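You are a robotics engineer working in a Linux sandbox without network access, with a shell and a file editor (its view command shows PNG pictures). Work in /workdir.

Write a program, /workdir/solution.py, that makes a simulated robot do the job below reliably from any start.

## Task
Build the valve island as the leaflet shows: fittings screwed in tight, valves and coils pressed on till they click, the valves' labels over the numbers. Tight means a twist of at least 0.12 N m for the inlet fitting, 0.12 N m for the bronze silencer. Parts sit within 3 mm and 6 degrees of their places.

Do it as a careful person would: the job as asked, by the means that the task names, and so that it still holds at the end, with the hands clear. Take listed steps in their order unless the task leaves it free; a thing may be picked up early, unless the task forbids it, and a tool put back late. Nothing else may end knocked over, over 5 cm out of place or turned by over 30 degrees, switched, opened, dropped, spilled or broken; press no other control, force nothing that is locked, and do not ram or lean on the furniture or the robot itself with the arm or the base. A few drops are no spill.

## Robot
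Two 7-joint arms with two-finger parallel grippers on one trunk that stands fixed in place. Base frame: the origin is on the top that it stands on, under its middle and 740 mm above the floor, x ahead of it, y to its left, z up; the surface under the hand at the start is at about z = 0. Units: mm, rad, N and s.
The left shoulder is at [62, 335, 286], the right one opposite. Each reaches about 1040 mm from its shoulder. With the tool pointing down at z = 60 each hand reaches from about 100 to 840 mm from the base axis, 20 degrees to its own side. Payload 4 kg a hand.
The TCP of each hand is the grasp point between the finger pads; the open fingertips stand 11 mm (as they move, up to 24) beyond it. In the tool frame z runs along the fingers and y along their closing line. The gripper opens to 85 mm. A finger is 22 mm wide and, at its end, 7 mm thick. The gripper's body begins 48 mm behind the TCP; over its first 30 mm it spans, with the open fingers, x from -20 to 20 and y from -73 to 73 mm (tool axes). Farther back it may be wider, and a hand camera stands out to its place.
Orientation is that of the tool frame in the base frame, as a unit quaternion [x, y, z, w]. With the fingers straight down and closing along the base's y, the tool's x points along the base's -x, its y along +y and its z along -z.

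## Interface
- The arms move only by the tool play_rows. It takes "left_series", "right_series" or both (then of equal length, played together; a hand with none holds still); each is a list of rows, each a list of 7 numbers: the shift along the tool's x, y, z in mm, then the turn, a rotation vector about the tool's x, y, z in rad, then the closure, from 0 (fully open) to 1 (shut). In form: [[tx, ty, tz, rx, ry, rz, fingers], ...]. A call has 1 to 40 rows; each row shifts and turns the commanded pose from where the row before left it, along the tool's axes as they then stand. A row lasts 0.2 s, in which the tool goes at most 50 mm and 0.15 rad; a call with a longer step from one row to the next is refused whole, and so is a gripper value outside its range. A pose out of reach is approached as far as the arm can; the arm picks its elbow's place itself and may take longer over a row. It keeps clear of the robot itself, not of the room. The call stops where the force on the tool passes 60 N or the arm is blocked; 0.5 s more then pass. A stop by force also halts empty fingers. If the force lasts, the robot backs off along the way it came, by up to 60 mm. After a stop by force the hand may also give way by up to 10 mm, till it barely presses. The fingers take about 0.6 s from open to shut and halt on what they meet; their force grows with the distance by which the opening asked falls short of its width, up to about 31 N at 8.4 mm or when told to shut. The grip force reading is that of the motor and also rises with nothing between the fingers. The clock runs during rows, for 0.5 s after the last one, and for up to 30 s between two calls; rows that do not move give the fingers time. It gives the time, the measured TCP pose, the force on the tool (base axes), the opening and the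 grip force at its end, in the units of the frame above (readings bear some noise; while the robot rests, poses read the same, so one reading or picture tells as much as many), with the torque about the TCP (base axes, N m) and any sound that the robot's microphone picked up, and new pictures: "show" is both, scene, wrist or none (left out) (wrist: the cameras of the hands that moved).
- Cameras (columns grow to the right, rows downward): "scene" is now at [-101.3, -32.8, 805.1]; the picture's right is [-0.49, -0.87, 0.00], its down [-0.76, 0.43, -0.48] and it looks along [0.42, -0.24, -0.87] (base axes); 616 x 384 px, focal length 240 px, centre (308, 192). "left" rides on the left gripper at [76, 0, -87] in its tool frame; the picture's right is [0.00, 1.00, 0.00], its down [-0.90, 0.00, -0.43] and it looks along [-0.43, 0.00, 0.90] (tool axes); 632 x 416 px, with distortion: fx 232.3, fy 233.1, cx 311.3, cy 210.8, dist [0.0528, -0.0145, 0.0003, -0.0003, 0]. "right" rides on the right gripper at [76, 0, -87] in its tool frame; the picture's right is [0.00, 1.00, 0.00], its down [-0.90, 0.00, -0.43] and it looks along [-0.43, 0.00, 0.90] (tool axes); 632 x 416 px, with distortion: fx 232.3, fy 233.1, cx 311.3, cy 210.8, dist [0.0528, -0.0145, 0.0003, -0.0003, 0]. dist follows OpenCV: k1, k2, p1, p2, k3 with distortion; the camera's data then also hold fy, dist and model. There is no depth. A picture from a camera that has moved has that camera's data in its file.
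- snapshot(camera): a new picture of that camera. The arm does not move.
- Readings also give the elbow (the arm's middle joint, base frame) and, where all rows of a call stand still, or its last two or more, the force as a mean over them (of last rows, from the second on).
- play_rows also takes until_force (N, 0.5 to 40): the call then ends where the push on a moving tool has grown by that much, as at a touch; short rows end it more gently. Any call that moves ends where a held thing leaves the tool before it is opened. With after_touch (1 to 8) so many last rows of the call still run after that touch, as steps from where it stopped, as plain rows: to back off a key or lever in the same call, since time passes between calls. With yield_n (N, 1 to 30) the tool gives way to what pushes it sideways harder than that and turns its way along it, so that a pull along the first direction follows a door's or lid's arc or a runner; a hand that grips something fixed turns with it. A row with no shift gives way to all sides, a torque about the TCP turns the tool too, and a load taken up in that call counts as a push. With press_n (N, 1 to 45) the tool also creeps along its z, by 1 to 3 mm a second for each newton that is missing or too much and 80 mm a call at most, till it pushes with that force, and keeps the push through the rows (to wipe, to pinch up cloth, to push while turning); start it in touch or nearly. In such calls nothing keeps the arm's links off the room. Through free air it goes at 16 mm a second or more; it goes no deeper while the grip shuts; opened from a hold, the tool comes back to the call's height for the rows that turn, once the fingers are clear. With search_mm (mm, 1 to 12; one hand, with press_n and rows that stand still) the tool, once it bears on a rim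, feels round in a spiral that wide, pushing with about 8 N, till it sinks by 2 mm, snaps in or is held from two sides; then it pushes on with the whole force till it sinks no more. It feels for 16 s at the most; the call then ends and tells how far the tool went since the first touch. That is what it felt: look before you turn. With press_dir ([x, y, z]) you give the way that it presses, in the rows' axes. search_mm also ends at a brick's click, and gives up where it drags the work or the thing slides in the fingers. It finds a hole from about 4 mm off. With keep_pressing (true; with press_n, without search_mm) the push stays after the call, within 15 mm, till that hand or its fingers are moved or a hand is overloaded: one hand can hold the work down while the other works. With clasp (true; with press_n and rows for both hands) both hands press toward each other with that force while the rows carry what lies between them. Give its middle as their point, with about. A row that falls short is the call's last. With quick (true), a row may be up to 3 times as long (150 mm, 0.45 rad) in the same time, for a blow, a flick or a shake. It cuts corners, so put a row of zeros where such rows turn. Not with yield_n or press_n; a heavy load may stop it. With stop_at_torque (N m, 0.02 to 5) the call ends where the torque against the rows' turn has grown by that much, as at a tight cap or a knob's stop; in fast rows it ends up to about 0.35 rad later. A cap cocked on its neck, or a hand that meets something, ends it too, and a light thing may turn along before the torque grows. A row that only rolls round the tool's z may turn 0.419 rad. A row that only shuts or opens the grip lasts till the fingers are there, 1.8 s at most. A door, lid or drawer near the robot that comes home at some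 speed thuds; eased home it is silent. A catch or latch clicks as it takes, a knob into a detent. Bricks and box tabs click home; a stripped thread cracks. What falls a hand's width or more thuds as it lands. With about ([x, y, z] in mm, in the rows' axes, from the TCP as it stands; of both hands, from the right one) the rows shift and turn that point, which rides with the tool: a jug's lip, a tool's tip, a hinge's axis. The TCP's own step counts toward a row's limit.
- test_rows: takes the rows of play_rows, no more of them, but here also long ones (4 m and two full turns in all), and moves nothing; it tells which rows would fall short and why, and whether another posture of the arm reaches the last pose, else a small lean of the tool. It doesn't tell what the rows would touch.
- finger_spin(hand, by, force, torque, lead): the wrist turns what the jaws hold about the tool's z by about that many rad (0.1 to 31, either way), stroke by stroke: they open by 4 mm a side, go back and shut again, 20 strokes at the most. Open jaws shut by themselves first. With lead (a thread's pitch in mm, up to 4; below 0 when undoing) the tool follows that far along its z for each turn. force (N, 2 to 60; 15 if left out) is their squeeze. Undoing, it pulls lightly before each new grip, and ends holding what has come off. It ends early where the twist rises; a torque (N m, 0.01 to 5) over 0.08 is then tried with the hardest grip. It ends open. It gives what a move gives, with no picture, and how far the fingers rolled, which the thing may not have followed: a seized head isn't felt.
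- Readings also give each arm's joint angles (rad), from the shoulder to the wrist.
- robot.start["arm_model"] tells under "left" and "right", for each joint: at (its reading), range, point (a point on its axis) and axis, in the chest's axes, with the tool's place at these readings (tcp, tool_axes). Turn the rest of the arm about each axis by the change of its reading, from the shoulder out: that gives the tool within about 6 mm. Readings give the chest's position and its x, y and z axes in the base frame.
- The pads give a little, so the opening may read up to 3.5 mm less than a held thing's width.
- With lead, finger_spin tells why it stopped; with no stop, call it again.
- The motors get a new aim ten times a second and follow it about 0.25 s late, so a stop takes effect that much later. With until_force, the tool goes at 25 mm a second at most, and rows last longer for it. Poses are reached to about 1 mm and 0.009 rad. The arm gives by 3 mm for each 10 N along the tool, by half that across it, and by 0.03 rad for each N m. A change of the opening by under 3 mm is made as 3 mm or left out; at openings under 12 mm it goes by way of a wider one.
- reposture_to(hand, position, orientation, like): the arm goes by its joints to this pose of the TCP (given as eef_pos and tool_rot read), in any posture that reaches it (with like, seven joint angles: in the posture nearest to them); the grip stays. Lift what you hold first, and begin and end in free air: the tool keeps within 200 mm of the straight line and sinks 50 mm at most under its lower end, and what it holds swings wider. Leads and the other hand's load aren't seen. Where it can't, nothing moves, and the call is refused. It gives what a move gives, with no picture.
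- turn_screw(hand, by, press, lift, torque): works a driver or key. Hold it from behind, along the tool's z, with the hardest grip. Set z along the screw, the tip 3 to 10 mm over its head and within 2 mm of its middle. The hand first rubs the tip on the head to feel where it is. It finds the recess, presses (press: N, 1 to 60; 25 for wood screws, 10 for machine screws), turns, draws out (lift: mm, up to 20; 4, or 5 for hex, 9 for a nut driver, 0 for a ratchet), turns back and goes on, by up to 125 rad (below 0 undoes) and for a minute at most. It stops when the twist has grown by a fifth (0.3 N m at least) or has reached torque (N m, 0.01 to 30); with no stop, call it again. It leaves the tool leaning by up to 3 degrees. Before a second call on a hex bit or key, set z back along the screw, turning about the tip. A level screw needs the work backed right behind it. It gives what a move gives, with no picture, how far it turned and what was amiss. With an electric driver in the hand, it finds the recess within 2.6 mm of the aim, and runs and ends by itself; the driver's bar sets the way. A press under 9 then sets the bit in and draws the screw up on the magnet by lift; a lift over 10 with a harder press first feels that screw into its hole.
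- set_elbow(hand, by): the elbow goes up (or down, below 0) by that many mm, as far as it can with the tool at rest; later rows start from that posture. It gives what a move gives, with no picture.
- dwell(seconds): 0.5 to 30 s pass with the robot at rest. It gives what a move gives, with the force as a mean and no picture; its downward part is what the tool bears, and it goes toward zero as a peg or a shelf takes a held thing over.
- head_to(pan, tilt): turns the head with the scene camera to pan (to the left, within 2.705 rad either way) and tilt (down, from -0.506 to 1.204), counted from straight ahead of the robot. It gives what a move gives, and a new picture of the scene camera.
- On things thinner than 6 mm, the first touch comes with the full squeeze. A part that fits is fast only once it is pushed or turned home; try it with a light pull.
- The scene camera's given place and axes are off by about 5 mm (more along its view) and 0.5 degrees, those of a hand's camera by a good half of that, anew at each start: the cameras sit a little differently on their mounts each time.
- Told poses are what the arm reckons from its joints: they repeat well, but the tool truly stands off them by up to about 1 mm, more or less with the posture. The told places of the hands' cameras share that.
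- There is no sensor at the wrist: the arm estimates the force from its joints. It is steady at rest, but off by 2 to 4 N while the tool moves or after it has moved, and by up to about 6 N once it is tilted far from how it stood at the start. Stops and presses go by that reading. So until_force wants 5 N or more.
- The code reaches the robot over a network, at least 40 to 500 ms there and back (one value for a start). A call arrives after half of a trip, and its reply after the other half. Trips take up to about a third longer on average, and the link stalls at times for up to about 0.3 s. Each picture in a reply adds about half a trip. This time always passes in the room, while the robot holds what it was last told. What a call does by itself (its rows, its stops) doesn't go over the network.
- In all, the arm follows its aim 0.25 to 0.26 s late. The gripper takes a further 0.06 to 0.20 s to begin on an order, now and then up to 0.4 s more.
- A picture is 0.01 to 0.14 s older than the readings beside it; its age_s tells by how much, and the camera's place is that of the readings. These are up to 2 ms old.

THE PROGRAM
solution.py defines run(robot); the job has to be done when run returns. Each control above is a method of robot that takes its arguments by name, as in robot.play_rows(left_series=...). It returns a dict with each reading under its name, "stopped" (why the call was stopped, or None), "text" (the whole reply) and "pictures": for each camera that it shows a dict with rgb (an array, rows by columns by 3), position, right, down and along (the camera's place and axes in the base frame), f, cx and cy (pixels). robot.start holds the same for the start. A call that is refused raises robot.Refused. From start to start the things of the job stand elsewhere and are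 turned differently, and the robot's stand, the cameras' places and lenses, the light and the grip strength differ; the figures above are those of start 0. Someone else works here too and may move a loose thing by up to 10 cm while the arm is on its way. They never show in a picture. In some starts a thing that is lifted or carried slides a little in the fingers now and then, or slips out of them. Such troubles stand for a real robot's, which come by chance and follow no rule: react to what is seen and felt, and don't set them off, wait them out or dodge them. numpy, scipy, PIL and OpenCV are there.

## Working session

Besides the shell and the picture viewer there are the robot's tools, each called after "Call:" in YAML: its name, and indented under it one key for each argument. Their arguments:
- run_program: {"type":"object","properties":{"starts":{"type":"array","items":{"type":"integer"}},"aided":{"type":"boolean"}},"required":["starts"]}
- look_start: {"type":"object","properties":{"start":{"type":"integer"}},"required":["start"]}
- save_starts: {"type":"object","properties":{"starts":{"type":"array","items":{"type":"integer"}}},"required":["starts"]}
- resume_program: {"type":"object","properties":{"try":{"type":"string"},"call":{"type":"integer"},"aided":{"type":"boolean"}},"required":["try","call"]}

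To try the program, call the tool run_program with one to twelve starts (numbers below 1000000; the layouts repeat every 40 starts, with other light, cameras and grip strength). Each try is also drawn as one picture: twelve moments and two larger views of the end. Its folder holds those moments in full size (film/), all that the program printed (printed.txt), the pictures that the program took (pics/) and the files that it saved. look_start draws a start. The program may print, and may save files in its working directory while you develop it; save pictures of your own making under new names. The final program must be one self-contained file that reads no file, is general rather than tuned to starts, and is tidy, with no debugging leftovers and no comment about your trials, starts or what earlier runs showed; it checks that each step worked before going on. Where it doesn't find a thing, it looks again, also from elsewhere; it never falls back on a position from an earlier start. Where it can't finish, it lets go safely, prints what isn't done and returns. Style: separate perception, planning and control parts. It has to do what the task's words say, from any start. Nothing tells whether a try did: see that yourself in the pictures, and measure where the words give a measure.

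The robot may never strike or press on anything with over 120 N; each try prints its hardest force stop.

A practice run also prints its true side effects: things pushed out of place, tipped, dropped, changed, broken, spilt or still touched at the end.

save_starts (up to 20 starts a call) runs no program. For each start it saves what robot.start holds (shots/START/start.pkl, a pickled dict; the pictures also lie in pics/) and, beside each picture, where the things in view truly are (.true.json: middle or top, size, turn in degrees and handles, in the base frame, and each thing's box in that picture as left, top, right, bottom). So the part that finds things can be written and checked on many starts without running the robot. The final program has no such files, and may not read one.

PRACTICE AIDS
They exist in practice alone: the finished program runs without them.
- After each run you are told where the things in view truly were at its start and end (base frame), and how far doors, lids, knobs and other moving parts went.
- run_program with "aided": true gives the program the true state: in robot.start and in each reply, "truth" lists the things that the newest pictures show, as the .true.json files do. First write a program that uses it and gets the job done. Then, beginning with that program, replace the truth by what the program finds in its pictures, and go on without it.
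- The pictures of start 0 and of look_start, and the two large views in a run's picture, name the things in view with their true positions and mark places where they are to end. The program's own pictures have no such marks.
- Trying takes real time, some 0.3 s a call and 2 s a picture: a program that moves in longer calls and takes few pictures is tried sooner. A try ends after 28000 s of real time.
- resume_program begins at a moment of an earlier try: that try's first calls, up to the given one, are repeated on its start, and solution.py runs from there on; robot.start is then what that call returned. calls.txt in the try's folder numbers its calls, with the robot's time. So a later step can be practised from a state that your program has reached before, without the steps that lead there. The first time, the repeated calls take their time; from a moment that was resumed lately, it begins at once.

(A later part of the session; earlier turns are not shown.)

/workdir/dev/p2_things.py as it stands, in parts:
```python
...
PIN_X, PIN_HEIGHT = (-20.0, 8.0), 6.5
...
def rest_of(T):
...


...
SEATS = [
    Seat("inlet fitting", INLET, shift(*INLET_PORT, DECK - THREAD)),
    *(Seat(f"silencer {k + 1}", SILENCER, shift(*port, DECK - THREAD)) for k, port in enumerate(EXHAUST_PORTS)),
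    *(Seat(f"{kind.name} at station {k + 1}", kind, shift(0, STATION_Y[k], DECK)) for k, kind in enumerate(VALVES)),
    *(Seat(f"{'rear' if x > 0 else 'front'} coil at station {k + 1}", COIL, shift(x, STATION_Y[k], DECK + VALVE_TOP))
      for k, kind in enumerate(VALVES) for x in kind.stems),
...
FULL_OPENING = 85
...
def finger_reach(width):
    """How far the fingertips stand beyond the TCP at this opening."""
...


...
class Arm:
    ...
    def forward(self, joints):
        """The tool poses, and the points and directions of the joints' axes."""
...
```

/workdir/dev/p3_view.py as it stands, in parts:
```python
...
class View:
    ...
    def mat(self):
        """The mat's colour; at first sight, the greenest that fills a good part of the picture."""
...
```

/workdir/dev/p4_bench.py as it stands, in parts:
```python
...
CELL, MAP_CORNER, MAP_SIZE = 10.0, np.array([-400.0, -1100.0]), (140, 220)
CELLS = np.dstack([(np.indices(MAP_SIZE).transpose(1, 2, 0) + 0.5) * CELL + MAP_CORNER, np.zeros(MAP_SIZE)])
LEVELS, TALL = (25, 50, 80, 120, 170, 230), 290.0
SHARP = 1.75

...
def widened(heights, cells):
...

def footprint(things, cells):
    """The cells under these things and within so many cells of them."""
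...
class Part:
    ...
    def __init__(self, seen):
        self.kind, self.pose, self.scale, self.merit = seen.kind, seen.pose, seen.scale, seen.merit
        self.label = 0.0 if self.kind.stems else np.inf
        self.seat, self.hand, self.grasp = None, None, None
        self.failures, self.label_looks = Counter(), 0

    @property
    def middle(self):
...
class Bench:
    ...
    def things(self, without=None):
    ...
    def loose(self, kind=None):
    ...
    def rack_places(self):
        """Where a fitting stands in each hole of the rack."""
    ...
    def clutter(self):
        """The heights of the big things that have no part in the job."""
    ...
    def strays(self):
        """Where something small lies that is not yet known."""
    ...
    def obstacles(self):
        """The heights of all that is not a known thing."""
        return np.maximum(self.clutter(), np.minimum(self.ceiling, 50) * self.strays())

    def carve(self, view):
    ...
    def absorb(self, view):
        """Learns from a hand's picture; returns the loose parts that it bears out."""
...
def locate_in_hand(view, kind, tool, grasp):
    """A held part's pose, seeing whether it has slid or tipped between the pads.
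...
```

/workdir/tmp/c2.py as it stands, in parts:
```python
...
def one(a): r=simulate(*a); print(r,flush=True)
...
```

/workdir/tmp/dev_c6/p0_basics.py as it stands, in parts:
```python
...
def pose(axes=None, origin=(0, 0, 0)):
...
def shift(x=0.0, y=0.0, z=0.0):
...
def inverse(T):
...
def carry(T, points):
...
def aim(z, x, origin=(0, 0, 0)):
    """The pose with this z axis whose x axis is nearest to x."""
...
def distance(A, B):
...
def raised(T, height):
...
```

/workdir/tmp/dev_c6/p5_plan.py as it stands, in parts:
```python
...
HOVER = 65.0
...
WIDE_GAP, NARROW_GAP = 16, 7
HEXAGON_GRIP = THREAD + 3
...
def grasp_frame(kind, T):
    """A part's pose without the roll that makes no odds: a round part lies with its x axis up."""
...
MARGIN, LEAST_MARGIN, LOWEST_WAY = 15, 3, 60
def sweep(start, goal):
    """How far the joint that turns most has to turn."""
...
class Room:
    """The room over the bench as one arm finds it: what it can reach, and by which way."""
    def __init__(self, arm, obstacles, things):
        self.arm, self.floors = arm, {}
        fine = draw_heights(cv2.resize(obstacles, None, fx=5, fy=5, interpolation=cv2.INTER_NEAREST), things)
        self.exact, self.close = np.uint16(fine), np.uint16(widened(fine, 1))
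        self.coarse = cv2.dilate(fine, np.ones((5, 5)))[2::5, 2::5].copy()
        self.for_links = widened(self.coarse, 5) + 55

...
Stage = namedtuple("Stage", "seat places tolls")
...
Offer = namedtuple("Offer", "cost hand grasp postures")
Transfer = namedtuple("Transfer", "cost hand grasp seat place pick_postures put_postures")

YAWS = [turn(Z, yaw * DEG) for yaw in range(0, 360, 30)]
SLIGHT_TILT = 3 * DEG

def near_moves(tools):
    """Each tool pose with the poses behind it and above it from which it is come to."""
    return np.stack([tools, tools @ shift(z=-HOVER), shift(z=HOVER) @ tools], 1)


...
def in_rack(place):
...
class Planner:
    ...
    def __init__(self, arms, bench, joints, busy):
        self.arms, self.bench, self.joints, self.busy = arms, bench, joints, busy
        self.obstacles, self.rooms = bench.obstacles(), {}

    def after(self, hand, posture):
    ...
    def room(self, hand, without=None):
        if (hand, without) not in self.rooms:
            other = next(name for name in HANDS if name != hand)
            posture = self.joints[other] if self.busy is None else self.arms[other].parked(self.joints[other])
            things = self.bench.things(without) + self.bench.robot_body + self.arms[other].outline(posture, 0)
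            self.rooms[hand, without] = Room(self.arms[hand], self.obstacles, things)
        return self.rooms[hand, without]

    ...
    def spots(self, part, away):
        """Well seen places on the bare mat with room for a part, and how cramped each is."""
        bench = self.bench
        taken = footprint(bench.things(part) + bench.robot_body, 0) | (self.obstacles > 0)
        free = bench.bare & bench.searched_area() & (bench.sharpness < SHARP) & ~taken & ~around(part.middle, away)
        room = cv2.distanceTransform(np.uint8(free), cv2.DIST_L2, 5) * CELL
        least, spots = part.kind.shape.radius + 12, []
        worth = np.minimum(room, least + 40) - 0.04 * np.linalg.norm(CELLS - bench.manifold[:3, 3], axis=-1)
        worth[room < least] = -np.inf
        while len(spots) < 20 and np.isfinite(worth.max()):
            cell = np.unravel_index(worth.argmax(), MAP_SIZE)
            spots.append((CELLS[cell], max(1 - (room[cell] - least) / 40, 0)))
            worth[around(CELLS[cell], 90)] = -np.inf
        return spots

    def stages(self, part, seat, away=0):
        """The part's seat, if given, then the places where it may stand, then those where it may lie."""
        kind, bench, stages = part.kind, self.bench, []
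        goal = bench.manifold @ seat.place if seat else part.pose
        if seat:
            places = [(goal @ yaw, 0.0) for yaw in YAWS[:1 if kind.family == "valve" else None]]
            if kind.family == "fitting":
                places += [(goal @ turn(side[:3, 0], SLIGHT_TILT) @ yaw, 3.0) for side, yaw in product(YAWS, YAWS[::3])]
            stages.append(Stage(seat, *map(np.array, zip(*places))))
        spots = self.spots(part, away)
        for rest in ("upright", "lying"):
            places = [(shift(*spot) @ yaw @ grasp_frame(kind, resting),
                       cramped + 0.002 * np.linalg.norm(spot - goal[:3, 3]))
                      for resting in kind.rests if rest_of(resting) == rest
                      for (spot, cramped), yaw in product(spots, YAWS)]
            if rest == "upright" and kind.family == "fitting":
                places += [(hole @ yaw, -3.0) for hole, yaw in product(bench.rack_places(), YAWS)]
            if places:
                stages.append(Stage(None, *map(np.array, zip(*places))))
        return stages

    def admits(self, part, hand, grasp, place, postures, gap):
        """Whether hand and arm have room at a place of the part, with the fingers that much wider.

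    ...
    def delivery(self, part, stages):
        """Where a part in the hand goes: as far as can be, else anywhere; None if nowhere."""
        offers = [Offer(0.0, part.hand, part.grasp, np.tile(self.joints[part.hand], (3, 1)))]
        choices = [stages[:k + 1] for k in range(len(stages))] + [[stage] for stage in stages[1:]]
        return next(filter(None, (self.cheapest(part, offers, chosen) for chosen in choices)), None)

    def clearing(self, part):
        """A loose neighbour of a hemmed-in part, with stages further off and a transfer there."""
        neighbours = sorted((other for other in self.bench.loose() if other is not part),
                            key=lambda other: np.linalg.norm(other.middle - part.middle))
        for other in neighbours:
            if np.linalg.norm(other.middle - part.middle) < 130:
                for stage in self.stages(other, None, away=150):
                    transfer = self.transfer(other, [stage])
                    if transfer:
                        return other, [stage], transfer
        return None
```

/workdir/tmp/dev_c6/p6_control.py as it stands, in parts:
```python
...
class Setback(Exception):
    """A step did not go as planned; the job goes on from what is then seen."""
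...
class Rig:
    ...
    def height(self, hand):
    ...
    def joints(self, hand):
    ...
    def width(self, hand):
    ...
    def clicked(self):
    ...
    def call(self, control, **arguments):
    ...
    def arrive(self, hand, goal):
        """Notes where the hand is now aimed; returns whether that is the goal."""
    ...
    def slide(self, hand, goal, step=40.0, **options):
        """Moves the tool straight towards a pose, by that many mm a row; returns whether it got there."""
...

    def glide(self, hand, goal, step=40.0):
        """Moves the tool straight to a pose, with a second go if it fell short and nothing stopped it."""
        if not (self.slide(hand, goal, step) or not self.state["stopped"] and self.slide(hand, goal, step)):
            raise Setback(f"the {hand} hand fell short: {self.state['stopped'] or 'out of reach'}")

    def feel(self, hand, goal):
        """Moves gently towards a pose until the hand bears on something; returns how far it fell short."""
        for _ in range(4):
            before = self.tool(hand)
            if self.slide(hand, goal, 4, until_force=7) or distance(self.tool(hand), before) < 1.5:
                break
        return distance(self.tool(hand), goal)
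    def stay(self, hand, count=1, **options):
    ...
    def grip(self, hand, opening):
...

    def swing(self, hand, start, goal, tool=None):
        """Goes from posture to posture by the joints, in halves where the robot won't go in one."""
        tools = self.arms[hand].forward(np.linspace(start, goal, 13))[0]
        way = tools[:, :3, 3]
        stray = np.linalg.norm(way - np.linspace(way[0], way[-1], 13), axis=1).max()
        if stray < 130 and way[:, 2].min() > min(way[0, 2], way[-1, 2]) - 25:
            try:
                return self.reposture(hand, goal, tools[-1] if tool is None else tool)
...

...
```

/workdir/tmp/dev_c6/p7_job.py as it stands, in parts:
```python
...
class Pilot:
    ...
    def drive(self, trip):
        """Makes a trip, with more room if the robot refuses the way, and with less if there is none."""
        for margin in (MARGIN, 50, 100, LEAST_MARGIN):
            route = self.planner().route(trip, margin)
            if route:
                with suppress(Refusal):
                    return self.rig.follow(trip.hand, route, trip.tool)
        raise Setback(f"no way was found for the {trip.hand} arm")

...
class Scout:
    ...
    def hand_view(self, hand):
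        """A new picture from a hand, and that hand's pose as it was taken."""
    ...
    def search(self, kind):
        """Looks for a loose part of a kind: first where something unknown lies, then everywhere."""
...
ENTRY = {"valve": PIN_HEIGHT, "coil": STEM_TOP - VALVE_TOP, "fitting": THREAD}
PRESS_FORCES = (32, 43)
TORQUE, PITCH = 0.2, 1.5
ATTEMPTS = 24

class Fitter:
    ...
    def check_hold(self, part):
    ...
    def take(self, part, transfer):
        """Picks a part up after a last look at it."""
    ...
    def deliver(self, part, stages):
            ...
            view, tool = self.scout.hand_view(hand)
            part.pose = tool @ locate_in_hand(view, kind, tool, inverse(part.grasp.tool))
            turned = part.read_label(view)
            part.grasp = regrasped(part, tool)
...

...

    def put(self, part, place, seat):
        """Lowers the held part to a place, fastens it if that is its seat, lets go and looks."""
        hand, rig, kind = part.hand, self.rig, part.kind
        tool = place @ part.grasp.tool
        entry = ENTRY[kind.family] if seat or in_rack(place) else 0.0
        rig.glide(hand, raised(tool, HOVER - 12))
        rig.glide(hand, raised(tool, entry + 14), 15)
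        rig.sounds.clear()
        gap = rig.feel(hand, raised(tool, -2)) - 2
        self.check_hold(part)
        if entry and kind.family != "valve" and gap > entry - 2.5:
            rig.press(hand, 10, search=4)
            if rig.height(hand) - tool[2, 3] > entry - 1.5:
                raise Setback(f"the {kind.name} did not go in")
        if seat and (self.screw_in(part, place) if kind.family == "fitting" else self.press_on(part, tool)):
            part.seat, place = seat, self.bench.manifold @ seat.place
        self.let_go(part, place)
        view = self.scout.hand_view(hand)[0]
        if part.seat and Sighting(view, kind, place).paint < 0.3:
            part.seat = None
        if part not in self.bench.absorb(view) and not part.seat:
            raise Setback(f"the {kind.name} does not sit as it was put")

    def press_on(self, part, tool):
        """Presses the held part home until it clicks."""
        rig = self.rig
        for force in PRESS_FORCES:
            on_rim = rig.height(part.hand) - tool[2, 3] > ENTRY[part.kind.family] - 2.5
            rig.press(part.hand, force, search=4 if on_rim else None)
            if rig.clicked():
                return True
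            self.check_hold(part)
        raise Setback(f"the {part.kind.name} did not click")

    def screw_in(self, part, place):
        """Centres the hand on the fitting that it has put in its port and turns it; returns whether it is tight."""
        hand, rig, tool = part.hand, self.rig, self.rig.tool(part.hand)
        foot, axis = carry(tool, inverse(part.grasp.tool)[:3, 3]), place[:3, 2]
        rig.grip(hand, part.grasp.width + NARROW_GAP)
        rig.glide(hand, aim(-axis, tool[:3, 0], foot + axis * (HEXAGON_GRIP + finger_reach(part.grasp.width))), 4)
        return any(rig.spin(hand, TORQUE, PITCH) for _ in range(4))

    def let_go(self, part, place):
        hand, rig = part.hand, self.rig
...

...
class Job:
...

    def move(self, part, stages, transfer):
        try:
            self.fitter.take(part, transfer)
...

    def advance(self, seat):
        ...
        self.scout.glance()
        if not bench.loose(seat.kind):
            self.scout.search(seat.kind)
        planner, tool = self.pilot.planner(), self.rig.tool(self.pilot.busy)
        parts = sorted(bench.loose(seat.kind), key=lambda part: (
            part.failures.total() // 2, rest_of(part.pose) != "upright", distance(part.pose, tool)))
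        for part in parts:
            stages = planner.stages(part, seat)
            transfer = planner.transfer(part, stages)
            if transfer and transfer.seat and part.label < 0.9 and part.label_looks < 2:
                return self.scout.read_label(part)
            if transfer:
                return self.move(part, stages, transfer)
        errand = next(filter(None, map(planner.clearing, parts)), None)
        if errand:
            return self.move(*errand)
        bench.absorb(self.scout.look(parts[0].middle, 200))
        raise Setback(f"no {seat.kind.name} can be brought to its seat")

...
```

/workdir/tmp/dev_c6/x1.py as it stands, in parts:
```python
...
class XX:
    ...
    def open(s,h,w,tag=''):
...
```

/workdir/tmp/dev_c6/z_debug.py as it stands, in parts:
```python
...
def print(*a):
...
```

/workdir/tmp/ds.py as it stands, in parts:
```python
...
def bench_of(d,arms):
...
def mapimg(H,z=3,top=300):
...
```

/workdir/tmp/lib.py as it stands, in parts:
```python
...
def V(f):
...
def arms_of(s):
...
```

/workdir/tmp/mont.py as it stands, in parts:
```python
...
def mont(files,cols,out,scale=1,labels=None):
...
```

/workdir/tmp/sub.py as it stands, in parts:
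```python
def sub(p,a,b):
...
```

```bash
cd /workdir; sed -n 518,527p runs/021_start59/log.txt | cut -c1-260; grep REFUSED runs/021_start59/log.txt | cut -c70-260 | sort | uniq -c | sort -rn | head -12; grep REFUSED runs/021_start60/log.txt | cut -c70-260;  grep -n -B3 -A3 "reposture_to" runs/021_start59/calls.txt | tail -8 | cut -c1-250; grep -n "force on the tool\|60 N\|blocked" runs/021_start67/log.txt | cut -c1-250
```

```text
  442 1236 repo r [ 497.4 -103.3  241.8] w 25.3 F [-0.3, 0.0, -2.1]
  443 1238 play r [ 496.6 -103.7   82.3] w 25.3 F [-1.1, -1.5, -1.3]
  444 view r [ 440.7 -199.   106.7] cpu 103
  445 1239 play r [500.9 -93.8  68.1] w 25.3 F [-2.0, -2.8, -0.4]
  446 1243 play r [515.2 -69.9  28.2] w 25.3 F [-1.9, -1.5, -1.6] {'until_force': 7}
  447 1244 play r [515.4 -70.8  28.1] w 9.1 F [-2.4, -0.4, -2.3]
  448 1245 play r [514.9 -70.9  93.7] w 9.1 F [-1.0, -2.4, -3.5]
  449 1249 play r [515.  -70.2 333.5] w 9.1 F [-0.6, -0.2, -3.5]
  450 1255 repo r [538.9 158.7 374.5] w 9.1 F [-2.0, -0.2, -1.6]
  REFUSED right reposture_to was refused: it found no way there; nothing moved [538.9, 158.7, 374.5] [-0.07, 0.61, -0.96, 1.73, -1.77, 0.12, 1.22] [144.0, 148.0, 206.0] [0.51, 0.72, -0.54, 1.76, -0.75, 1.0, 2.17]
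     18 ing moved [539.4, 158.5, 375.1] [-0.07, 0.61, -0.96, 1.73, -1.78, 0.12, 1.23] [615.0, 93.0, 471.0] [-0.03, 0.57, -0.48, 1.44, -1.37, 0.82, 1.43]
     18 ing moved [539.4, 158.5, 375.1] [-0.07, 0.61, -0.96, 1.73, -1.78, 0.12, 1.23] [610.0, 87.0, 406.0] [-0.03, 0.59, -0.48, 1.54, -1.38, 0.74, 1.54]
     18 ing moved [539.4, 158.5, 375.1] [-0.07, 0.61, -0.96, 1.73, -1.78, 0.12, 1.23] [581.0, -73.0, 446.0] [0.0, 0.52, -0.01, 1.14, -0.96, 1.52, 1.64]
     18 ing moved [539.4, 158.5, 375.1] [-0.07, 0.61, -0.96, 1.73, -1.78, 0.12, 1.23] [581.0, -73.0, 356.0] [0.0, 0.57, -0.01, 1.35, -0.99, 1.37, 1.86]
     12 ing moved [539.4, 158.5, 375.1] [-0.07, 0.61, -0.96, 1.73, -1.78, 0.12, 1.23] [355.0, 235.0, 258.0] [0.25, 0.75, -0.71, 1.77, -1.3, 0.5, 1.8]
     12 ing moved [539.4, 158.5, 375.1] [-0.07, 0.61, -0.96, 1.73, -1.78, 0.12, 1.23] [144.0, 148.0, 116.0] [0.56, 0.89, -0.46, 1.8, -0.82, 0.88, 2.38]
     10 ing moved [539.4, 158.5, 375.0] [-0.07, 0.61, -0.96, 1.73, -1.78, 0.12, 1.23] [355.0, 235.0, 258.0] [0.25, 0.75, -0.71, 1.77, -1.3, 0.5, 1.8]
     10 ing moved [539.4, 158.5, 375.0] [-0.07, 0.61, -0.96, 1.73, -1.78, 0.12, 1.23] [144.0, 148.0, 116.0] [0.56, 0.89, -0.46, 1.8, -0.82, 0.88, 2.38]
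      6 ing moved [539.4, 158.5, 375.1] [-0.07, 0.61, -0.96, 1.73, -1.78, 0.12, 1.23] [331.0, 243.0, 370.0] [0.2, 0.61, -0.79, 1.71, -1.25, 0.62, 1.62]
      6 ing moved [539.4, 158.5, 375.1] [-0.07, 0.61, -0.96, 1.73, -1.78, 0.12, 1.23] [144.0, 148.0, 276.0] [0.46, 0.61, -0.61, 1.69, -0.72, 1.12, 2.01]
      6 ing moved [539.4, 158.5, 375.0] [-0.07, 0.61, -0.96, 1.73, -1.78, 0.12, 1.23] [615.0, 93.0, 471.0] [-0.03, 0.57, -0.48, 1.44, -1.37, 0.82, 1.43]
      6 ing moved [539.4, 158.5, 375.0] [-0.07, 0.61, -0.96, 1.73, -1.78, 0.12, 1.23] [610.0, 87.0, 406.0] [-0.03, 0.59, -0.48, 1.54, -1.38, 0.74, 1.54]
ing moved [440.9, 10.7, 148.3] [0.37, 0.46, -0.24, 2.13, 1.66, -0.19, 0.04] [418.0, -57.0, 104.0] [1.06, 0.64, -0.0, 1.95, 0.92, 0.81, 0.82]
ing moved [440.9, 10.7, 148.3] [0.37, 0.46, -0.24, 2.13, 1.66, -0.19, 0.04] [330.0, -140.0, 180.0] [0.61, 0.22, -0.0, 2.07, -0.0, 0.85, 0.43]
ing moved [440.9, 10.7, 148.3] [0.37, 0.46, -0.24, 2.13, 1.66, -0.19, 0.04] [495.0, -114.0, 175.0] [0.49, 0.34, -0.12, 2.1, 0.83, 0.33, 0.24]
ing moved [440.6, 9.8, 477.5] [0.94, 0.07, 0.43, 1.43, 2.76, -1.13, -1.27] [581.0, 117.0, 729.0] [0.48, 0.18, -0.37, 1.37, 1.78, 0.22, 0.07]
ing moved [487.9, 156.4, 651.8] [0.23, 0.14, -0.51, 1.39, 2.34, -0.45, -0.66] [581.0, 117.0, 729.0] [0.48, 0.18, -0.37, 1.37, 1.78, 0.22, 0.07]
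ing moved [487.9, 156.4, 651.8] [0.23, 0.14, -0.51, 1.39, 2.34, -0.45, -0.66] [582.0, 127.0, 536.0] [0.64, 0.25, -0.26, 1.57, 1.51, 0.34, 0.29]
ing moved [305.2, -75.9, 92.9] [0.97, 0.76, -0.02, 1.66, 0.23, 1.26, 0.26] [422.0, -50.0, 189.0] [1.4, 0.98, 0.42, 1.39, 0.58, 1.52, -2.32]
453-453 1260.8 s play_rows
--
478-478 1323.4 s play_rows
479-479 1324.8 s play_rows
480-480 1328.2 s play_rows
481:481 1331.6 s reposture_to
482:482 1334.5 s reposture_to
483:483 1336.8 s reposture_to
64:  48 107 play r [ 431.2 -281.8   42. ] w 22.8 F [0.7, -0.4, 1.1] {'until_force': 7} stopped in row 7 (right hand): the force on the tool changed by as much as was asked; the commanded pose now lies on the row's lin
65:  49 108 play r [ 431.  -281.7   42. ] w 22.8 F [0.8, 0.0, 0.9] {'until_force': 7} stopped in row 2 (right hand): the force on the tool changed by as much as was asked; the commanded pose now lies on the row's lin
89:  67 139 play r [ 635.2 -293.4  122.6] w 21.6 F [-0.1, 0.6, 0.7] stopped in row 6 (right hand): the force on the tool passed its limit at 60 N (the readings are from after the stop); the commande
90:>> Setback: the right hand fell short: stopped in row 6 (right hand): the force on the tool passed its limit at 60 N (the readings are from after the stop); the commanded pose is now the measured one
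97:PUT coil [ 635. -295.    0.] z[0.0, 0.0, 1.0] x-60 tool [ 635.  -295.    30.8] z[0.0, -0.0, -1.0] x60 None
122:PUT coil [145.  65.   0.] z[0.0, 0.0, 1.0] x0 tool [148.1  70.4  31.7] z[-0.13, -0.22, -0.97] x60 None
125:  91 172 play r [148.   70.2  32. ] w 21.6 F [0.4, 0.2, 2.1] {'until_force': 7} stopped in row 5 (right hand): the force on the tool changed by as much as was asked; the commanded pose now lies on the row's lin
```

```bash
cd /workdir; sed -n 80,99p runs/021_start67/log.txt | cut -c1-230; ls runs/021_start67 | grep -v "^v" ; ls runs/021_start67/film; export OMP_NUM_THREADS=1; cat > tmp/g1.py <<'EOF'
import sys; sys.path.insert(0,'/workdir/tmp')
from ds import *
run='runs/021_start67'; arms=arms_of(67); fs=sorted(glob.glob(run+'/v*.pkl')); ims=[]
for f in fs:
    n=int(f[-8:-4])
    if 55<n<80:
        d=V(f); print(n,d['hand'],d['tool'][:3,3]); ims.append(d['pic']['rgb'][...,::-1].copy()); b=bench_of(d,arms)
        if n<67: m=mapimg(b.obstacles(),3)
ims=ims[-2:]+[m]+[cv2.imread(sorted(glob.glob(run+'/film/*'))[0])]
mont(ims,2,'tmp/o.png',0.9)
EOF
python3 tmp/g1.py
```

```text
  59 125 play r [ 408.2 -157.8   95.5] w 38.4 F [0.6, 0.1, 0.8]
  60 view r [366.2 -92.3 184.9] cpu 29
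    found [('coil', 'u', [432.0, -74.0], 0.61)] doubted [('coil', [430.0, -77.0])]
  61 127 play r [ 409.5 -155.8   78.7] w 38.4 F [1.1, 0.1, 0.4]
  62 130 play r [ 409.3 -156.6   31. ] w 38.4 F [1.6, 0.7, 1.5] {'until_force': 7}
  63 131 play r [ 409.5 -156.8   30.9] w 21.6 F [1.7, 0.7, 1.6]
  64 132 play r [ 409.5 -156.7   96.4] w 21.6 F [0.9, 0.9, -1.4]
  65 134 play r [ 409.5 -156.5  336.4] w 21.6 F [0.0, 0.5, -1.2]
  66 137 repo r [ 634.7 -295.   335.9] w 21.6 F [0.3, 1.1, -0.6]
  67 139 play r [ 635.2 -293.4  122.6] w 21.6 F [-0.1, 0.6, 0.7] stopped in row 6 (right hand): the force on the tool passed its limit at 60 N (the readings are from after the stop); the commande
>> Setback: the right hand fell short: stopped in row 6 (right hand): the force on the tool passed its limit at 60 N (the readings are from after the stop); the commanded pose is now the measured one
  68 140 play r [ 634.8 -293.6  130.5] w 21.6 F [0.2, 0.2, -0.9]
  69 141 repo r [ 635.  -295.    95.9] w 21.6 F [1.3, -0.5, -0.7]
  70 view r [ 670.3 -225.8  185.4] cpu 30
    in hand [-0.  -0.  -0.1] [0. 0. 0.] paint 0.90 edge 0.60 share 0.84
    found [('coil', 'u', [354.0, -339.0], 0.77)] doubted [('inlet fitting', [422.0, -214.0])]
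    place off [0. 0. 0.]
PUT coil [ 635. -295.    0.] z[0.0, 0.0, 1.0] x-60 tool [ 635.  -295.    30.8] z[0.0, -0.0, -1.0] x60 None
  71 143 play r [ 634.8 -294.6   84.1] w 21.6 F [0.2, 1.0, -0.2]
  72 144 play r [ 634.9 -295.1   44.3] w 21.6 F [0.5, 0.0, 0.5]
bench.pkl
calls.txt
film
film.png
log.txt
pics
printed.txt
solution.py
00_0s.png
01_19s.png
02_54s.png
03_79s.png
04_102s.png
05_137s.png
06_167s.png
07_198s.png
08_211s.png
09_225s.png
10_246s.png
11_260s.png
60 right [ 408.2 -157.8   95.5]
70 right [ 635.  -295.    95.9]
76 right [ 634.8 -295.2   93.7]
```

View /workdir/tmp/o.png

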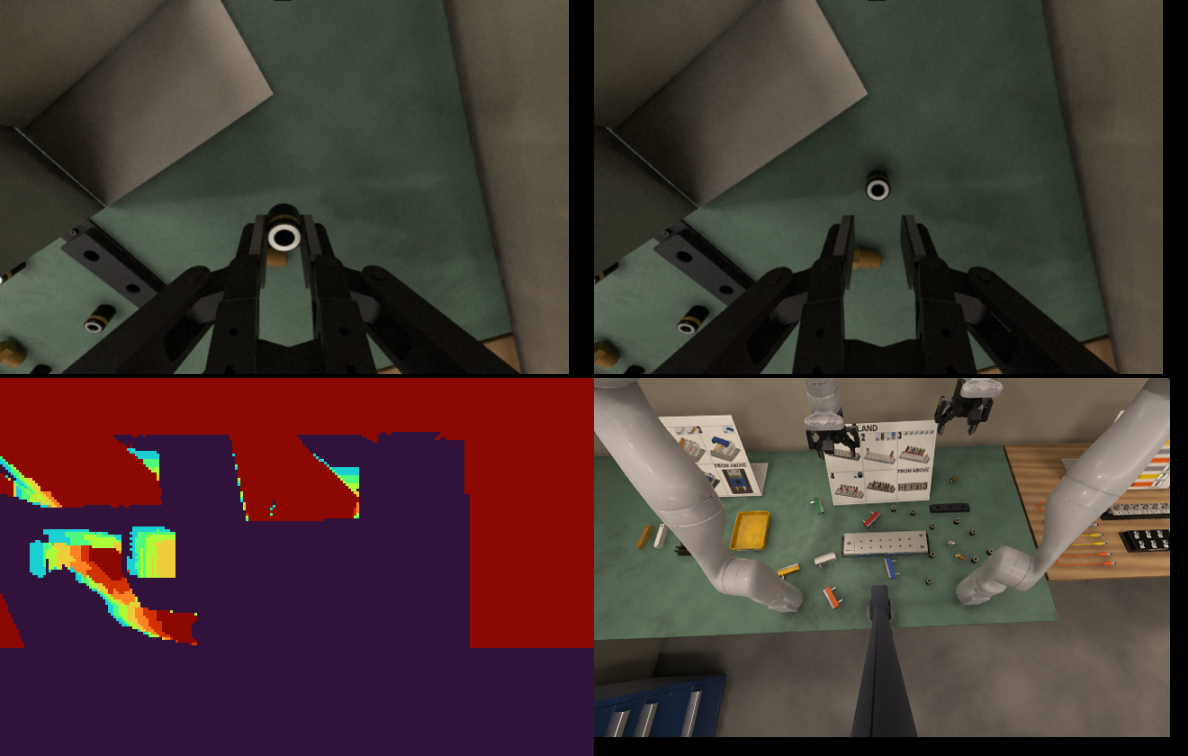

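```bash
cd /workdir; cat > tmp/ed4.py <<'EOF'
import sys,glob; sys.path.insert(0,'tmp')
from sub import sub
# --- wall, margins round tall things
sub('p4','''LEVELS, TALL = (25, 50, 80, 120, 170, 230), 290.0
''','''LEVELS, TALL, WALL = (25, 50, 80, 120, 170, 230), 290.0, 2000.0
''')
sub('p4','''        """The heights of all that is not a known thing."""
        return np.maximum(self.clutter(), np.minimum(self.ceiling, 50) * self.strays())
''','''        """The heights of all that is not a known thing, with the wall behind the mat."""
        heights = np.maximum(self.clutter(), np.minimum(self.ceiling, 50) * self.strays())
        heights[CELLS[..., 0] > CELLS[self.bare, 0].max(initial=700) + CELL] = WALL
        return heights
''')
sub('p5','''        self.exact, self.close = np.uint16(fine), np.uint16(widened(fine, 1))
''','''        tall = cv2.resize(widened(obstacles * (obstacles > 100), 2), None, fx=5, fy=5, interpolation=cv2.INTER_NEAREST)
        self.exact, self.close = np.uint16(fine), np.uint16(np.maximum(widened(fine, 1), tall))
''')
sub('p5','''        taken = footprint(bench.things(part) + bench.robot_body, 0) | (self.obstacles > 0)
''','''        taken = footprint(bench.things(part) + bench.robot_body, 0) | (self.obstacles > 0)
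        taken |= widened(self.obstacles, 7) > 100
''')
# --- put down anyhow
sub('p5','''        spots = self.spots(part, away)
        for rest in ("upright", "lying"):
            places = [(shift(*spot) @ yaw @ grasp_frame(kind, resting),
                       cramped + 0.002 * np.linalg.norm(spot - goal[:3, 3]))
                      for resting in kind.rests if rest_of(resting) == rest
                      for (spot, cramped), yaw in product(spots, YAWS)]
            if rest == "upright" and kind.family == "fitting":
                places += [(hole @ yaw, -3.0) for hole, yaw in product(bench.rack_places(), YAWS)]
            if places:
                stages.append(Stage(None, *map(np.array, zip(*places))))
        return stages
''','''        for rest in ("upright", "lying"):
            rests = [grasp_frame(kind, resting) for resting in kind.rests if rest_of(resting) == rest]
            places = self.bench_places(part, rests, goal, away)
            if rest == "upright" and kind.family == "fitting":
                places += [(hole @ yaw, -3.0) for hole, yaw in product(bench.rack_places(), YAWS)]
            stages += stage_of(None, places)
        return stages

    def bench_places(self, part, rests, goal, away=0):
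        """Poses on free spots, each with a toll for being cramped and far from a goal."""
        return [(shift(*spot) @ yaw @ resting, cramped + 0.002 * np.linalg.norm(spot - goal[:3, 3]))
                for (spot, cramped), yaw, resting in product(self.spots(part, away), YAWS, rests)]
''')
sub('p5','''            stages.append(Stage(seat, *map(np.array, zip(*places))))
''','''            stages += stage_of(seat, places)
''')
sub('p5','''def near_moves(tools):''','''def stage_of(seat, places):
    """A list with the stage of these poses and tolls, empty if there are none."""
    return [Stage(seat, *map(np.array, zip(*places)))] if places else []


def near_moves(tools):''')
sub('p5','''        """Where a part in the hand goes: as far as can be, else anywhere; None if nowhere."""
        offers = [Offer(0.0, part.hand, part.grasp, np.tile(self.joints[part.hand], (3, 1)))]
        choices = [stages[:k + 1] for k in range(len(stages))] + [[stage] for stage in stages[1:]]
''','''        """Where a part in the hand goes: as far as can be, else anywhere, at worst as it hangs; None if nowhere."""
        offers = [Offer(0.0, part.hand, part.grasp, np.tile(self.joints[part.hand], (3, 1)))]
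        hanging = shift(*-part.middle[:2], -carry(part.pose, part.kind.shape.corners)[:, 2].min()) @ part.pose
        resorts = stages[1:] + stage_of(None, self.bench_places(part, [hanging], part.pose))
        choices = [stages[:k + 1] for k in range(len(stages))] + [[stage] for stage in resorts]
''')
# --- parts that the island will hem in
sub('p5','''        self.obstacles, self.rooms = bench.obstacles(), {}
''','''        self.obstacles, self.rooms, self.to_come = bench.obstacles(), {}, []
''')
sub('p5','''            self.rooms[hand, without] = Room(self.arms[hand], self.obstacles, things)
''','''            self.rooms[hand, without] = Room(self.arms[hand], self.obstacles, things + self.to_come)
''')
s=open('dev/p5_plan.py').read(); i=s.index('    def clearing(self, part):')
s=s[:i]+'''    def removal(self, part):
        """The errand of putting a part down further off, or None."""
        for stage in self.stages(part, None, away=150):
            transfer = self.transfer(part, [stage])
            if transfer:
                return Errand(part, [stage], transfer)
        return None

    def clearing(self, part):
        """The removal of a loose neighbour of a hemmed-in part, or None."""
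        gaps = {other: np.linalg.norm(other.middle - part.middle) for other in self.bench.loose() if other is not part}
        return next(filter(None, (self.removal(other) for other in sorted(gaps, key=gaps.get) if gaps[other] < 130)), None)

    def gets_hemmed_in(self, part):
        """Whether the parts that are fitted before it will make a part much harder to take."""
        turn_comes = max(k for k, seat in enumerate(SEATS) if seat.kind is part.kind)
        later = copy(self)
        later.rooms, later.to_come = {}, [(seat.kind.shape, self.bench.manifold @ seat.place) for seat in SEATS[:turn_comes]]
        if all(distance(part.pose, T) > 140 for _, T in later.to_come):
            return False
        stages = self.stages(part, None)
        now, then = (min((offer.cost for stage in stages for offer in planner.offers(part, part.pose, stage)), default=np.inf)
                     for planner in (self, later))
        return then > now + 2

'''
open('dev/p5_plan.py','w').write(s)
sub('p5','''Transfer = namedtuple("Transfer", "cost hand grasp seat place pick_postures put_postures")
''','''Transfer = namedtuple("Transfer", "cost hand grasp seat place pick_postures put_postures")
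Errand = namedtuple("Errand", "part stages transfer")
''')
sub('p4','''        self.failures, self.label_looks = Counter(), 0
''','''        self.failures, self.label_looks, self.is_vetted = Counter(), 0, False
''')

# --- control
s=open('dev/p6_control.py').read(); i=s.index('    def swing(self')
s=s[:i]+'''    def swing(self, hand, start, goal, tool, insist):
        """Goes from posture to posture by the joints, in halves where the robot won't go in one.

        If it is to insist, it feels its way through short stretches that the robot refuses.
        """
        tools = self.arms[hand].forward(np.linspace(start, goal, 13))[0]
        way, end = tools[:, :3, 3], tools[-1] if tool is None else tool
        stray = np.linalg.norm(way - np.linspace(way[0], way[-1], 13), axis=1).max()
        if stray < 130 and way[:, 2].min() > min(way[0, 2], way[-1, 2]) - 25:
            try:
                return self.reposture(hand, goal, end)
            except Refusal:
                if sweep(start, goal) < 1 and not insist:
                    raise
        if sweep(start, goal) < 0.35:
            return self.glide(hand, end, 5, until_force=15)
        self.swing(hand, start, (start + goal) / 2, None, insist)
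        self.swing(hand, (start + goal) / 2, goal, tool, insist)

    def reposture(self, hand, goal, tool):
        self.call("reposture_to", hand=hand, position=tool[:3, 3].tolist(),
                  orientation=Rotation.from_matrix(tool[:3, :3]).as_quat().tolist(), like=goal.tolist())
        if not self.arrive(hand, tool) or np.abs(self.joints(hand) - goal)[[3, 5]].max() > 0.5:
            raise Setback(f"the {hand} arm did not reach its posture: {self.state['stopped']}")

    def follow(self, hand, route, tool, insist):
        """Takes a hand along a route that ends at that tool pose."""
        rise, postures, drop = route
        if rise:
            self.glide(hand, raised(self.aims[hand], rise))
        for k in range(1, len(postures)):
            self.swing(hand, postures[k - 1], postures[k], raised(tool, drop) if k == len(postures) - 1 else None, insist)
        if drop:
            self.glide(hand, tool, 25)

    def probe(self, hand):
        """Feels round for the hole under the held thing and pushes it in lightly."""
        self.stay(hand, 6, press_n=10, press_dir=(-self.aims[hand][2, :3]).tolist(), search_mm=4)
        self.aims[hand] = self.tool(hand)

    def press(self, hand, pushes):
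        """Pushes straight down until something clicks, then eases off; returns whether it clicked.

        Each push is a force and a level offset to which the hand strains meanwhile.
        """
        axes, strained = self.aims[hand][:3, :3], np.zeros(3)

        def push(force, offset):
            count = int(np.ceil(np.linalg.norm(offset - strained) / 0.75))
            steps = [(offset - strained) @ axes / max(count, 1)] * count + [np.zeros(3)] * max(2, 6 - count)
            rows = [[*step.tolist(), 0.0, 0.0, 0.0, self.closures[hand]] for step in steps]
            self.call("play_rows", **{hand + "_series": rows}, press_n=force, press_dir=(-axes[2]).tolist())
            return offset

        for force, offset in pushes:
            strained = push(force, offset)
            if self.clicked() or self.state["stopped"]:
                break
        push(3, np.zeros(3))
        self.aims[hand] = self.tool(hand)
        return self.clicked()

    def spin(self, hand, angle, **options):
        """Turns the held thing along its thread; returns how far it went and whether the torque was reached."""
        reply = self.call("finger_spin", hand=hand, by=angle, force=25, **options)
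        self.aims[hand], self.closures[hand] = self.tool(hand), 1 - self.width(hand) / FULL_OPENING
        return abs(reply.get("fingers rolled", 0)), "torque asked for" in (reply["stopped"] or "")


'''
open('dev/p6_control.py','w').write(s)
sub('p6','''    def glide(self, hand, goal, step=40.0):
        """Moves the tool straight to a pose, with a second go if it fell short and nothing stopped it."""
        if not (self.slide(hand, goal, step) or not self.state["stopped"] and self.slide(hand, goal, step)):
            raise Setback(f"the {hand} hand fell short: {self.state['stopped'] or 'out of reach'}")

    def feel(self, hand, goal):
        """Moves gently towards a pose until the hand bears on something; returns how far it fell short."""
        for _ in range(4):
            before = self.tool(hand)
            if self.slide(hand, goal, 4, until_force=7) or distance(self.tool(hand), before) < 1.5:
''','''    def glide(self, hand, goal, step=40.0, **options):
        """Moves the tool straight to a pose, with a second go if it fell short and nothing stopped it."""
        for _ in range(2):
            if self.slide(hand, goal, step, **options):
                return
            if self.state["stopped"]:
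                break
        raise Setback(f"the {hand} hand fell short: {self.state['stopped'] or 'out of reach'}")

    def feel(self, hand, goal, step=4.0):
        """Moves gently towards a pose until the hand bears on something; returns how far it fell short."""
        for _ in range(4):
            before = self.tool(hand)
            if self.slide(hand, goal, step, until_force=7) or distance(self.tool(hand), before) < 1.5:
''')
sub('p7','''        """Makes a trip, with more room if the robot refuses the way, and with less if there is none."""
        for margin in (MARGIN, 50, 100, LEAST_MARGIN):
            route = self.planner().route(trip, margin)
            if route:
                with suppress(Refusal):
                    return self.rig.follow(trip.hand, route, trip.tool)
''','''        """Makes a trip, with more room or by feel if the robot refuses the way, and with less room if there is none."""
        for margin, insist in ((MARGIN, False), (50, False), (MARGIN, True), (LEAST_MARGIN, True)):
            route = self.planner().route(trip, margin)
            if route:
                with suppress(Refusal):
                    return self.rig.follow(trip.hand, route, trip.tool, insist)
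''')
sub('p7','''PRESS_FORCES = (32, 43)
TORQUE, PITCH = 0.2, 1.5
''','''PRESS_FORCES = {"valve": (27, 34), "coil": (18, 27, 35)}
STRAINS = {"valve": [(0, 0), (0, 4), (0, -4), (0, 8), (0, -8), (6, 0), (-6, 0)], "coil": [(0, 0)]}
TORQUE, PITCH, LEAST_TURN = 0.2, 1.5, 12.0
''')
sub('p7','''            part.pose = tool @ locate_in_hand(view, kind, tool, inverse(part.grasp.tool))
''','''            part.pose = locate_in_hand(view, kind, tool, part.grasp)
''')
s=open('dev/p7_job.py').read(); i=s.index('    def put(self'); j=s.index('    def let_go(self')
s=s[:i]+'''    def put(self, part, place, seat):
        """Lowers the held part to a place, fastens it if that is its seat, lets go and looks."""
        hand, kind = part.hand, part.kind
        self.set_down(part, place, ENTRY[kind.family] if seat or in_rack(place) else 0.0)
        if seat and (self.screw_in if kind.family == "fitting" else self.press_on)(part, place):
            part.seat, place = seat, self.bench.manifold @ seat.place
        self.let_go(part, place)
        if part not in self.bench.absorb(self.scout.hand_view(hand)[0]) and not part.seat:
            raise Setback(f"the {kind.name} does not sit as it was put")

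    def set_down(self, part, place, entry):
        """Lowers the held part until it bears on something, and into a hole or on to a stem if it has that far to enter."""
        hand, rig, tool = part.hand, self.rig, place @ part.grasp.tool
        rig.glide(hand, raised(tool, HOVER - 12))
        rig.glide(hand, raised(tool, entry + 14), 15)
        rig.sounds.clear()
        if rig.feel(hand, raised(tool, -2)) < 1.2:
            rig.feel(hand, raised(tool, -8), 1.5)
        self.check_hold(part)
        if entry and part.kind.family != "valve" and rig.height(hand) - tool[2, 3] > (2 if in_rack(place) else entry - 2.5):
            rig.probe(hand)
        if rig.height(hand) - tool[2, 3] > (entry - 1 if entry > PIN_HEIGHT else entry + 12):
            raise Setback(f"the {part.kind.name} did not get down to its place")

    def press_on(self, part, place):
        """Presses the held part home, straining to and fro if need be, until it clicks."""
        family = part.kind.family
        pushes = product(PRESS_FORCES[family], [self.bench.manifold[:3, :2] @ strain for strain in STRAINS[family]])
        if not self.rig.press(part.hand, pushes):
            raise Setback(f"the {part.kind.name} did not click")
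        return True

    def screw_in(self, part, place):
        """Centres the hand on the fitting that it has put in its port and turns it; returns whether it is tight.

        A fitting that is tight too soon is cocked, and is screwed out again.
        """
        hand, rig, tool, turned = part.hand, self.rig, self.rig.tool(part.hand), 0.0
        foot, axis = carry(tool, inverse(part.grasp.tool)[:3, 3]), place[:3, 2]
        rig.grip(hand, part.grasp.width + NARROW_GAP)
        rig.glide(hand, aim(-axis, tool[:3, 0], foot + axis * (HEXAGON_GRIP + finger_reach(part.grasp.width))), 4)
        for _ in range(4):
            angle, is_tight = rig.spin(hand, 31, torque=TORQUE, lead=PITCH)
            turned += angle
            if is_tight and turned < LEAST_TURN:
                rig.spin(hand, -turned - 7, torque=2 * TORQUE, lead=-PITCH)
            if is_tight:
                return turned >= LEAST_TURN
        return False

'''+s[j:]
open('dev/p7_job.py','w').write(s)
sub('p7','''    def move(self, part, stages, transfer):
        try:''','''    def move(self, errand):
        part, stages, transfer = errand
        try:''')
sub('p7','''        if not bench.loose(seat.kind):
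            self.scout.search(seat.kind)
        planner, tool = self.pilot.planner(), self.rig.tool(self.pilot.busy)
        parts = sorted(bench.loose(seat.kind), key=lambda part: (
            part.failures.total() // 2, rest_of(part.pose) != "upright", distance(part.pose, tool)))
''','''        if not bench.loose(seat.kind):
            self.scout.search(seat.kind)
        planner, tool = self.pilot.planner(), self.rig.tool(self.pilot.busy)
        for part in bench.loose():
            errand = not part.is_vetted and part.kind is not seat.kind and planner.gets_hemmed_in(part) and planner.removal(part)
            part.is_vetted = part.kind is not seat.kind
            if errand:
                return self.move(errand)
        parts = sorted(bench.loose(seat.kind), key=lambda part: (
            part.failures.total() // 2, rest_of(part.pose) != "upright", distance(part.pose, tool)))
''')
sub('p7','''                return self.move(part, stages, transfer)
''','''                return self.move(Errand(part, stages, transfer))
''')
sub('p7','''            return self.move(*errand)
''','''            return self.move(errand)
''')
EOF
python3 tmp/ed4.py; ./build.sh; cat tmp/c2.py
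```

```text
import sys; sys.path.insert(0,'/workdir/tmp')
from ds import *
def simulate(s,d,verbose=False):
    arms=arms_of(s); b=bench_of(d,arms); J={h:a.parked(np.zeros(7)) for h,a in arms.items()}; busy='right'; out=[]; t0=time.process_time(); way=0
    def go(trip):
        nonlocal busy,way
        P=Planner(arms,b,dict(J),busy)
        if busy!=trip.hand:
            t=P.parking(busy); r=P.route(t)
            if not r: out.append('NOPARK')
            J[busy]=t.posture; busy=trip.hand; P=Planner(arms,b,dict(J),busy)
        r=P.route(trip) or (out.append('tight'),P.route(trip,3))[1]
        if not r: out.append('NOROUTE')
        else: way+=sum(sweep(x,y) for x,y in zip(r.postures,r.postures[1:])); 
        if r and verbose: print('   route',r.rise,len(r.postures),r.drop,trip.posture)
        J[busy]=trip.posture
    for seat in SEATS:
        if not b.loose(seat.kind): continue
        o=seat.kind.name[0]+':'
        for k in range(6):
            P=Planner(arms,b,dict(J),busy); tool=arms[busy].forward(J[busy])[0][0]; tr=None
            parts=sorted(b.loose(seat.kind),key=lambda p:(rest_of(p.pose)!='upright',distance(p.pose,tool)))
            for part in parts:
                stages=P.stages(part,seat); tr=P.transfer(part,stages)
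                if tr: break
            if not tr:
                e=next(filter(None,map(P.clearing,parts)),None)
                if not e: o+='STUCK%s'%parts[0].middle.round().tolist(); break
                part,stages,tr=e; o+='[clear %s]'%part.kind.name
            g=tr.grasp; T=grasp_frame(part.kind,part.pose)@g.tool
            if verbose: print(part.kind.name,part.middle,tr.hand,'z',T[:3,2],'->',tr.place[:3,3],rest_of(tr.place),'cost %.1f'%tr.cost)
            go(Trip(tr.hand,T@shift(z=-HOVER),tr.pick_postures[1],hand_points(g.width+g.gap),None)); J[busy]=tr.pick_postures[2]
            part.hand,part.grasp=tr.hand,g; b.lift(part); b.bare|=footprint([(part.kind.shape,part.pose)],2)
            t2=Planner(arms,b,dict(J),busy).delivery(part,stages)
            if not t2: o+='NODELIVERY'; t2=tr
            go(Trip(t2.hand,raised(t2.place@g.tool,HOVER),t2.put_postures[2],load_points(part.kind,g),part)); J[busy]=t2.put_postures[1]
            part.hand,part.pose,part.seat=None,t2.place,t2.seat
            o+=tr.hand[0].upper()+('' if t2.seat else 'r' if in_rack(t2.place) else rest_of(t2.place)[0])+('%d'%round(np.arccos(-T[2,2])/DEG) if T[2,2]>-.999 else '')+('*' if g.gap<10 else '')+('w%d'%g.width if g.width not in (9,20,22,23) else '')
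            if t2.seat: break
        out.append(o)
    return '%d cpu %.0f way %.0f '%(s,time.process_time()-t0,way)+' '.join(out)
def one(a): r=simulate(*a); print(r,flush=True)
if __name__=='__main__':
    from multiprocessing import Pool
    cv2.setNumThreads(1); B=L('tmp/benches.pkl')
    if len(sys.argv)>1: print(simulate(int(sys.argv[1]),B[int(sys.argv[1])],True))
    else: Pool(2).map(one,list(B.items()),1)
```

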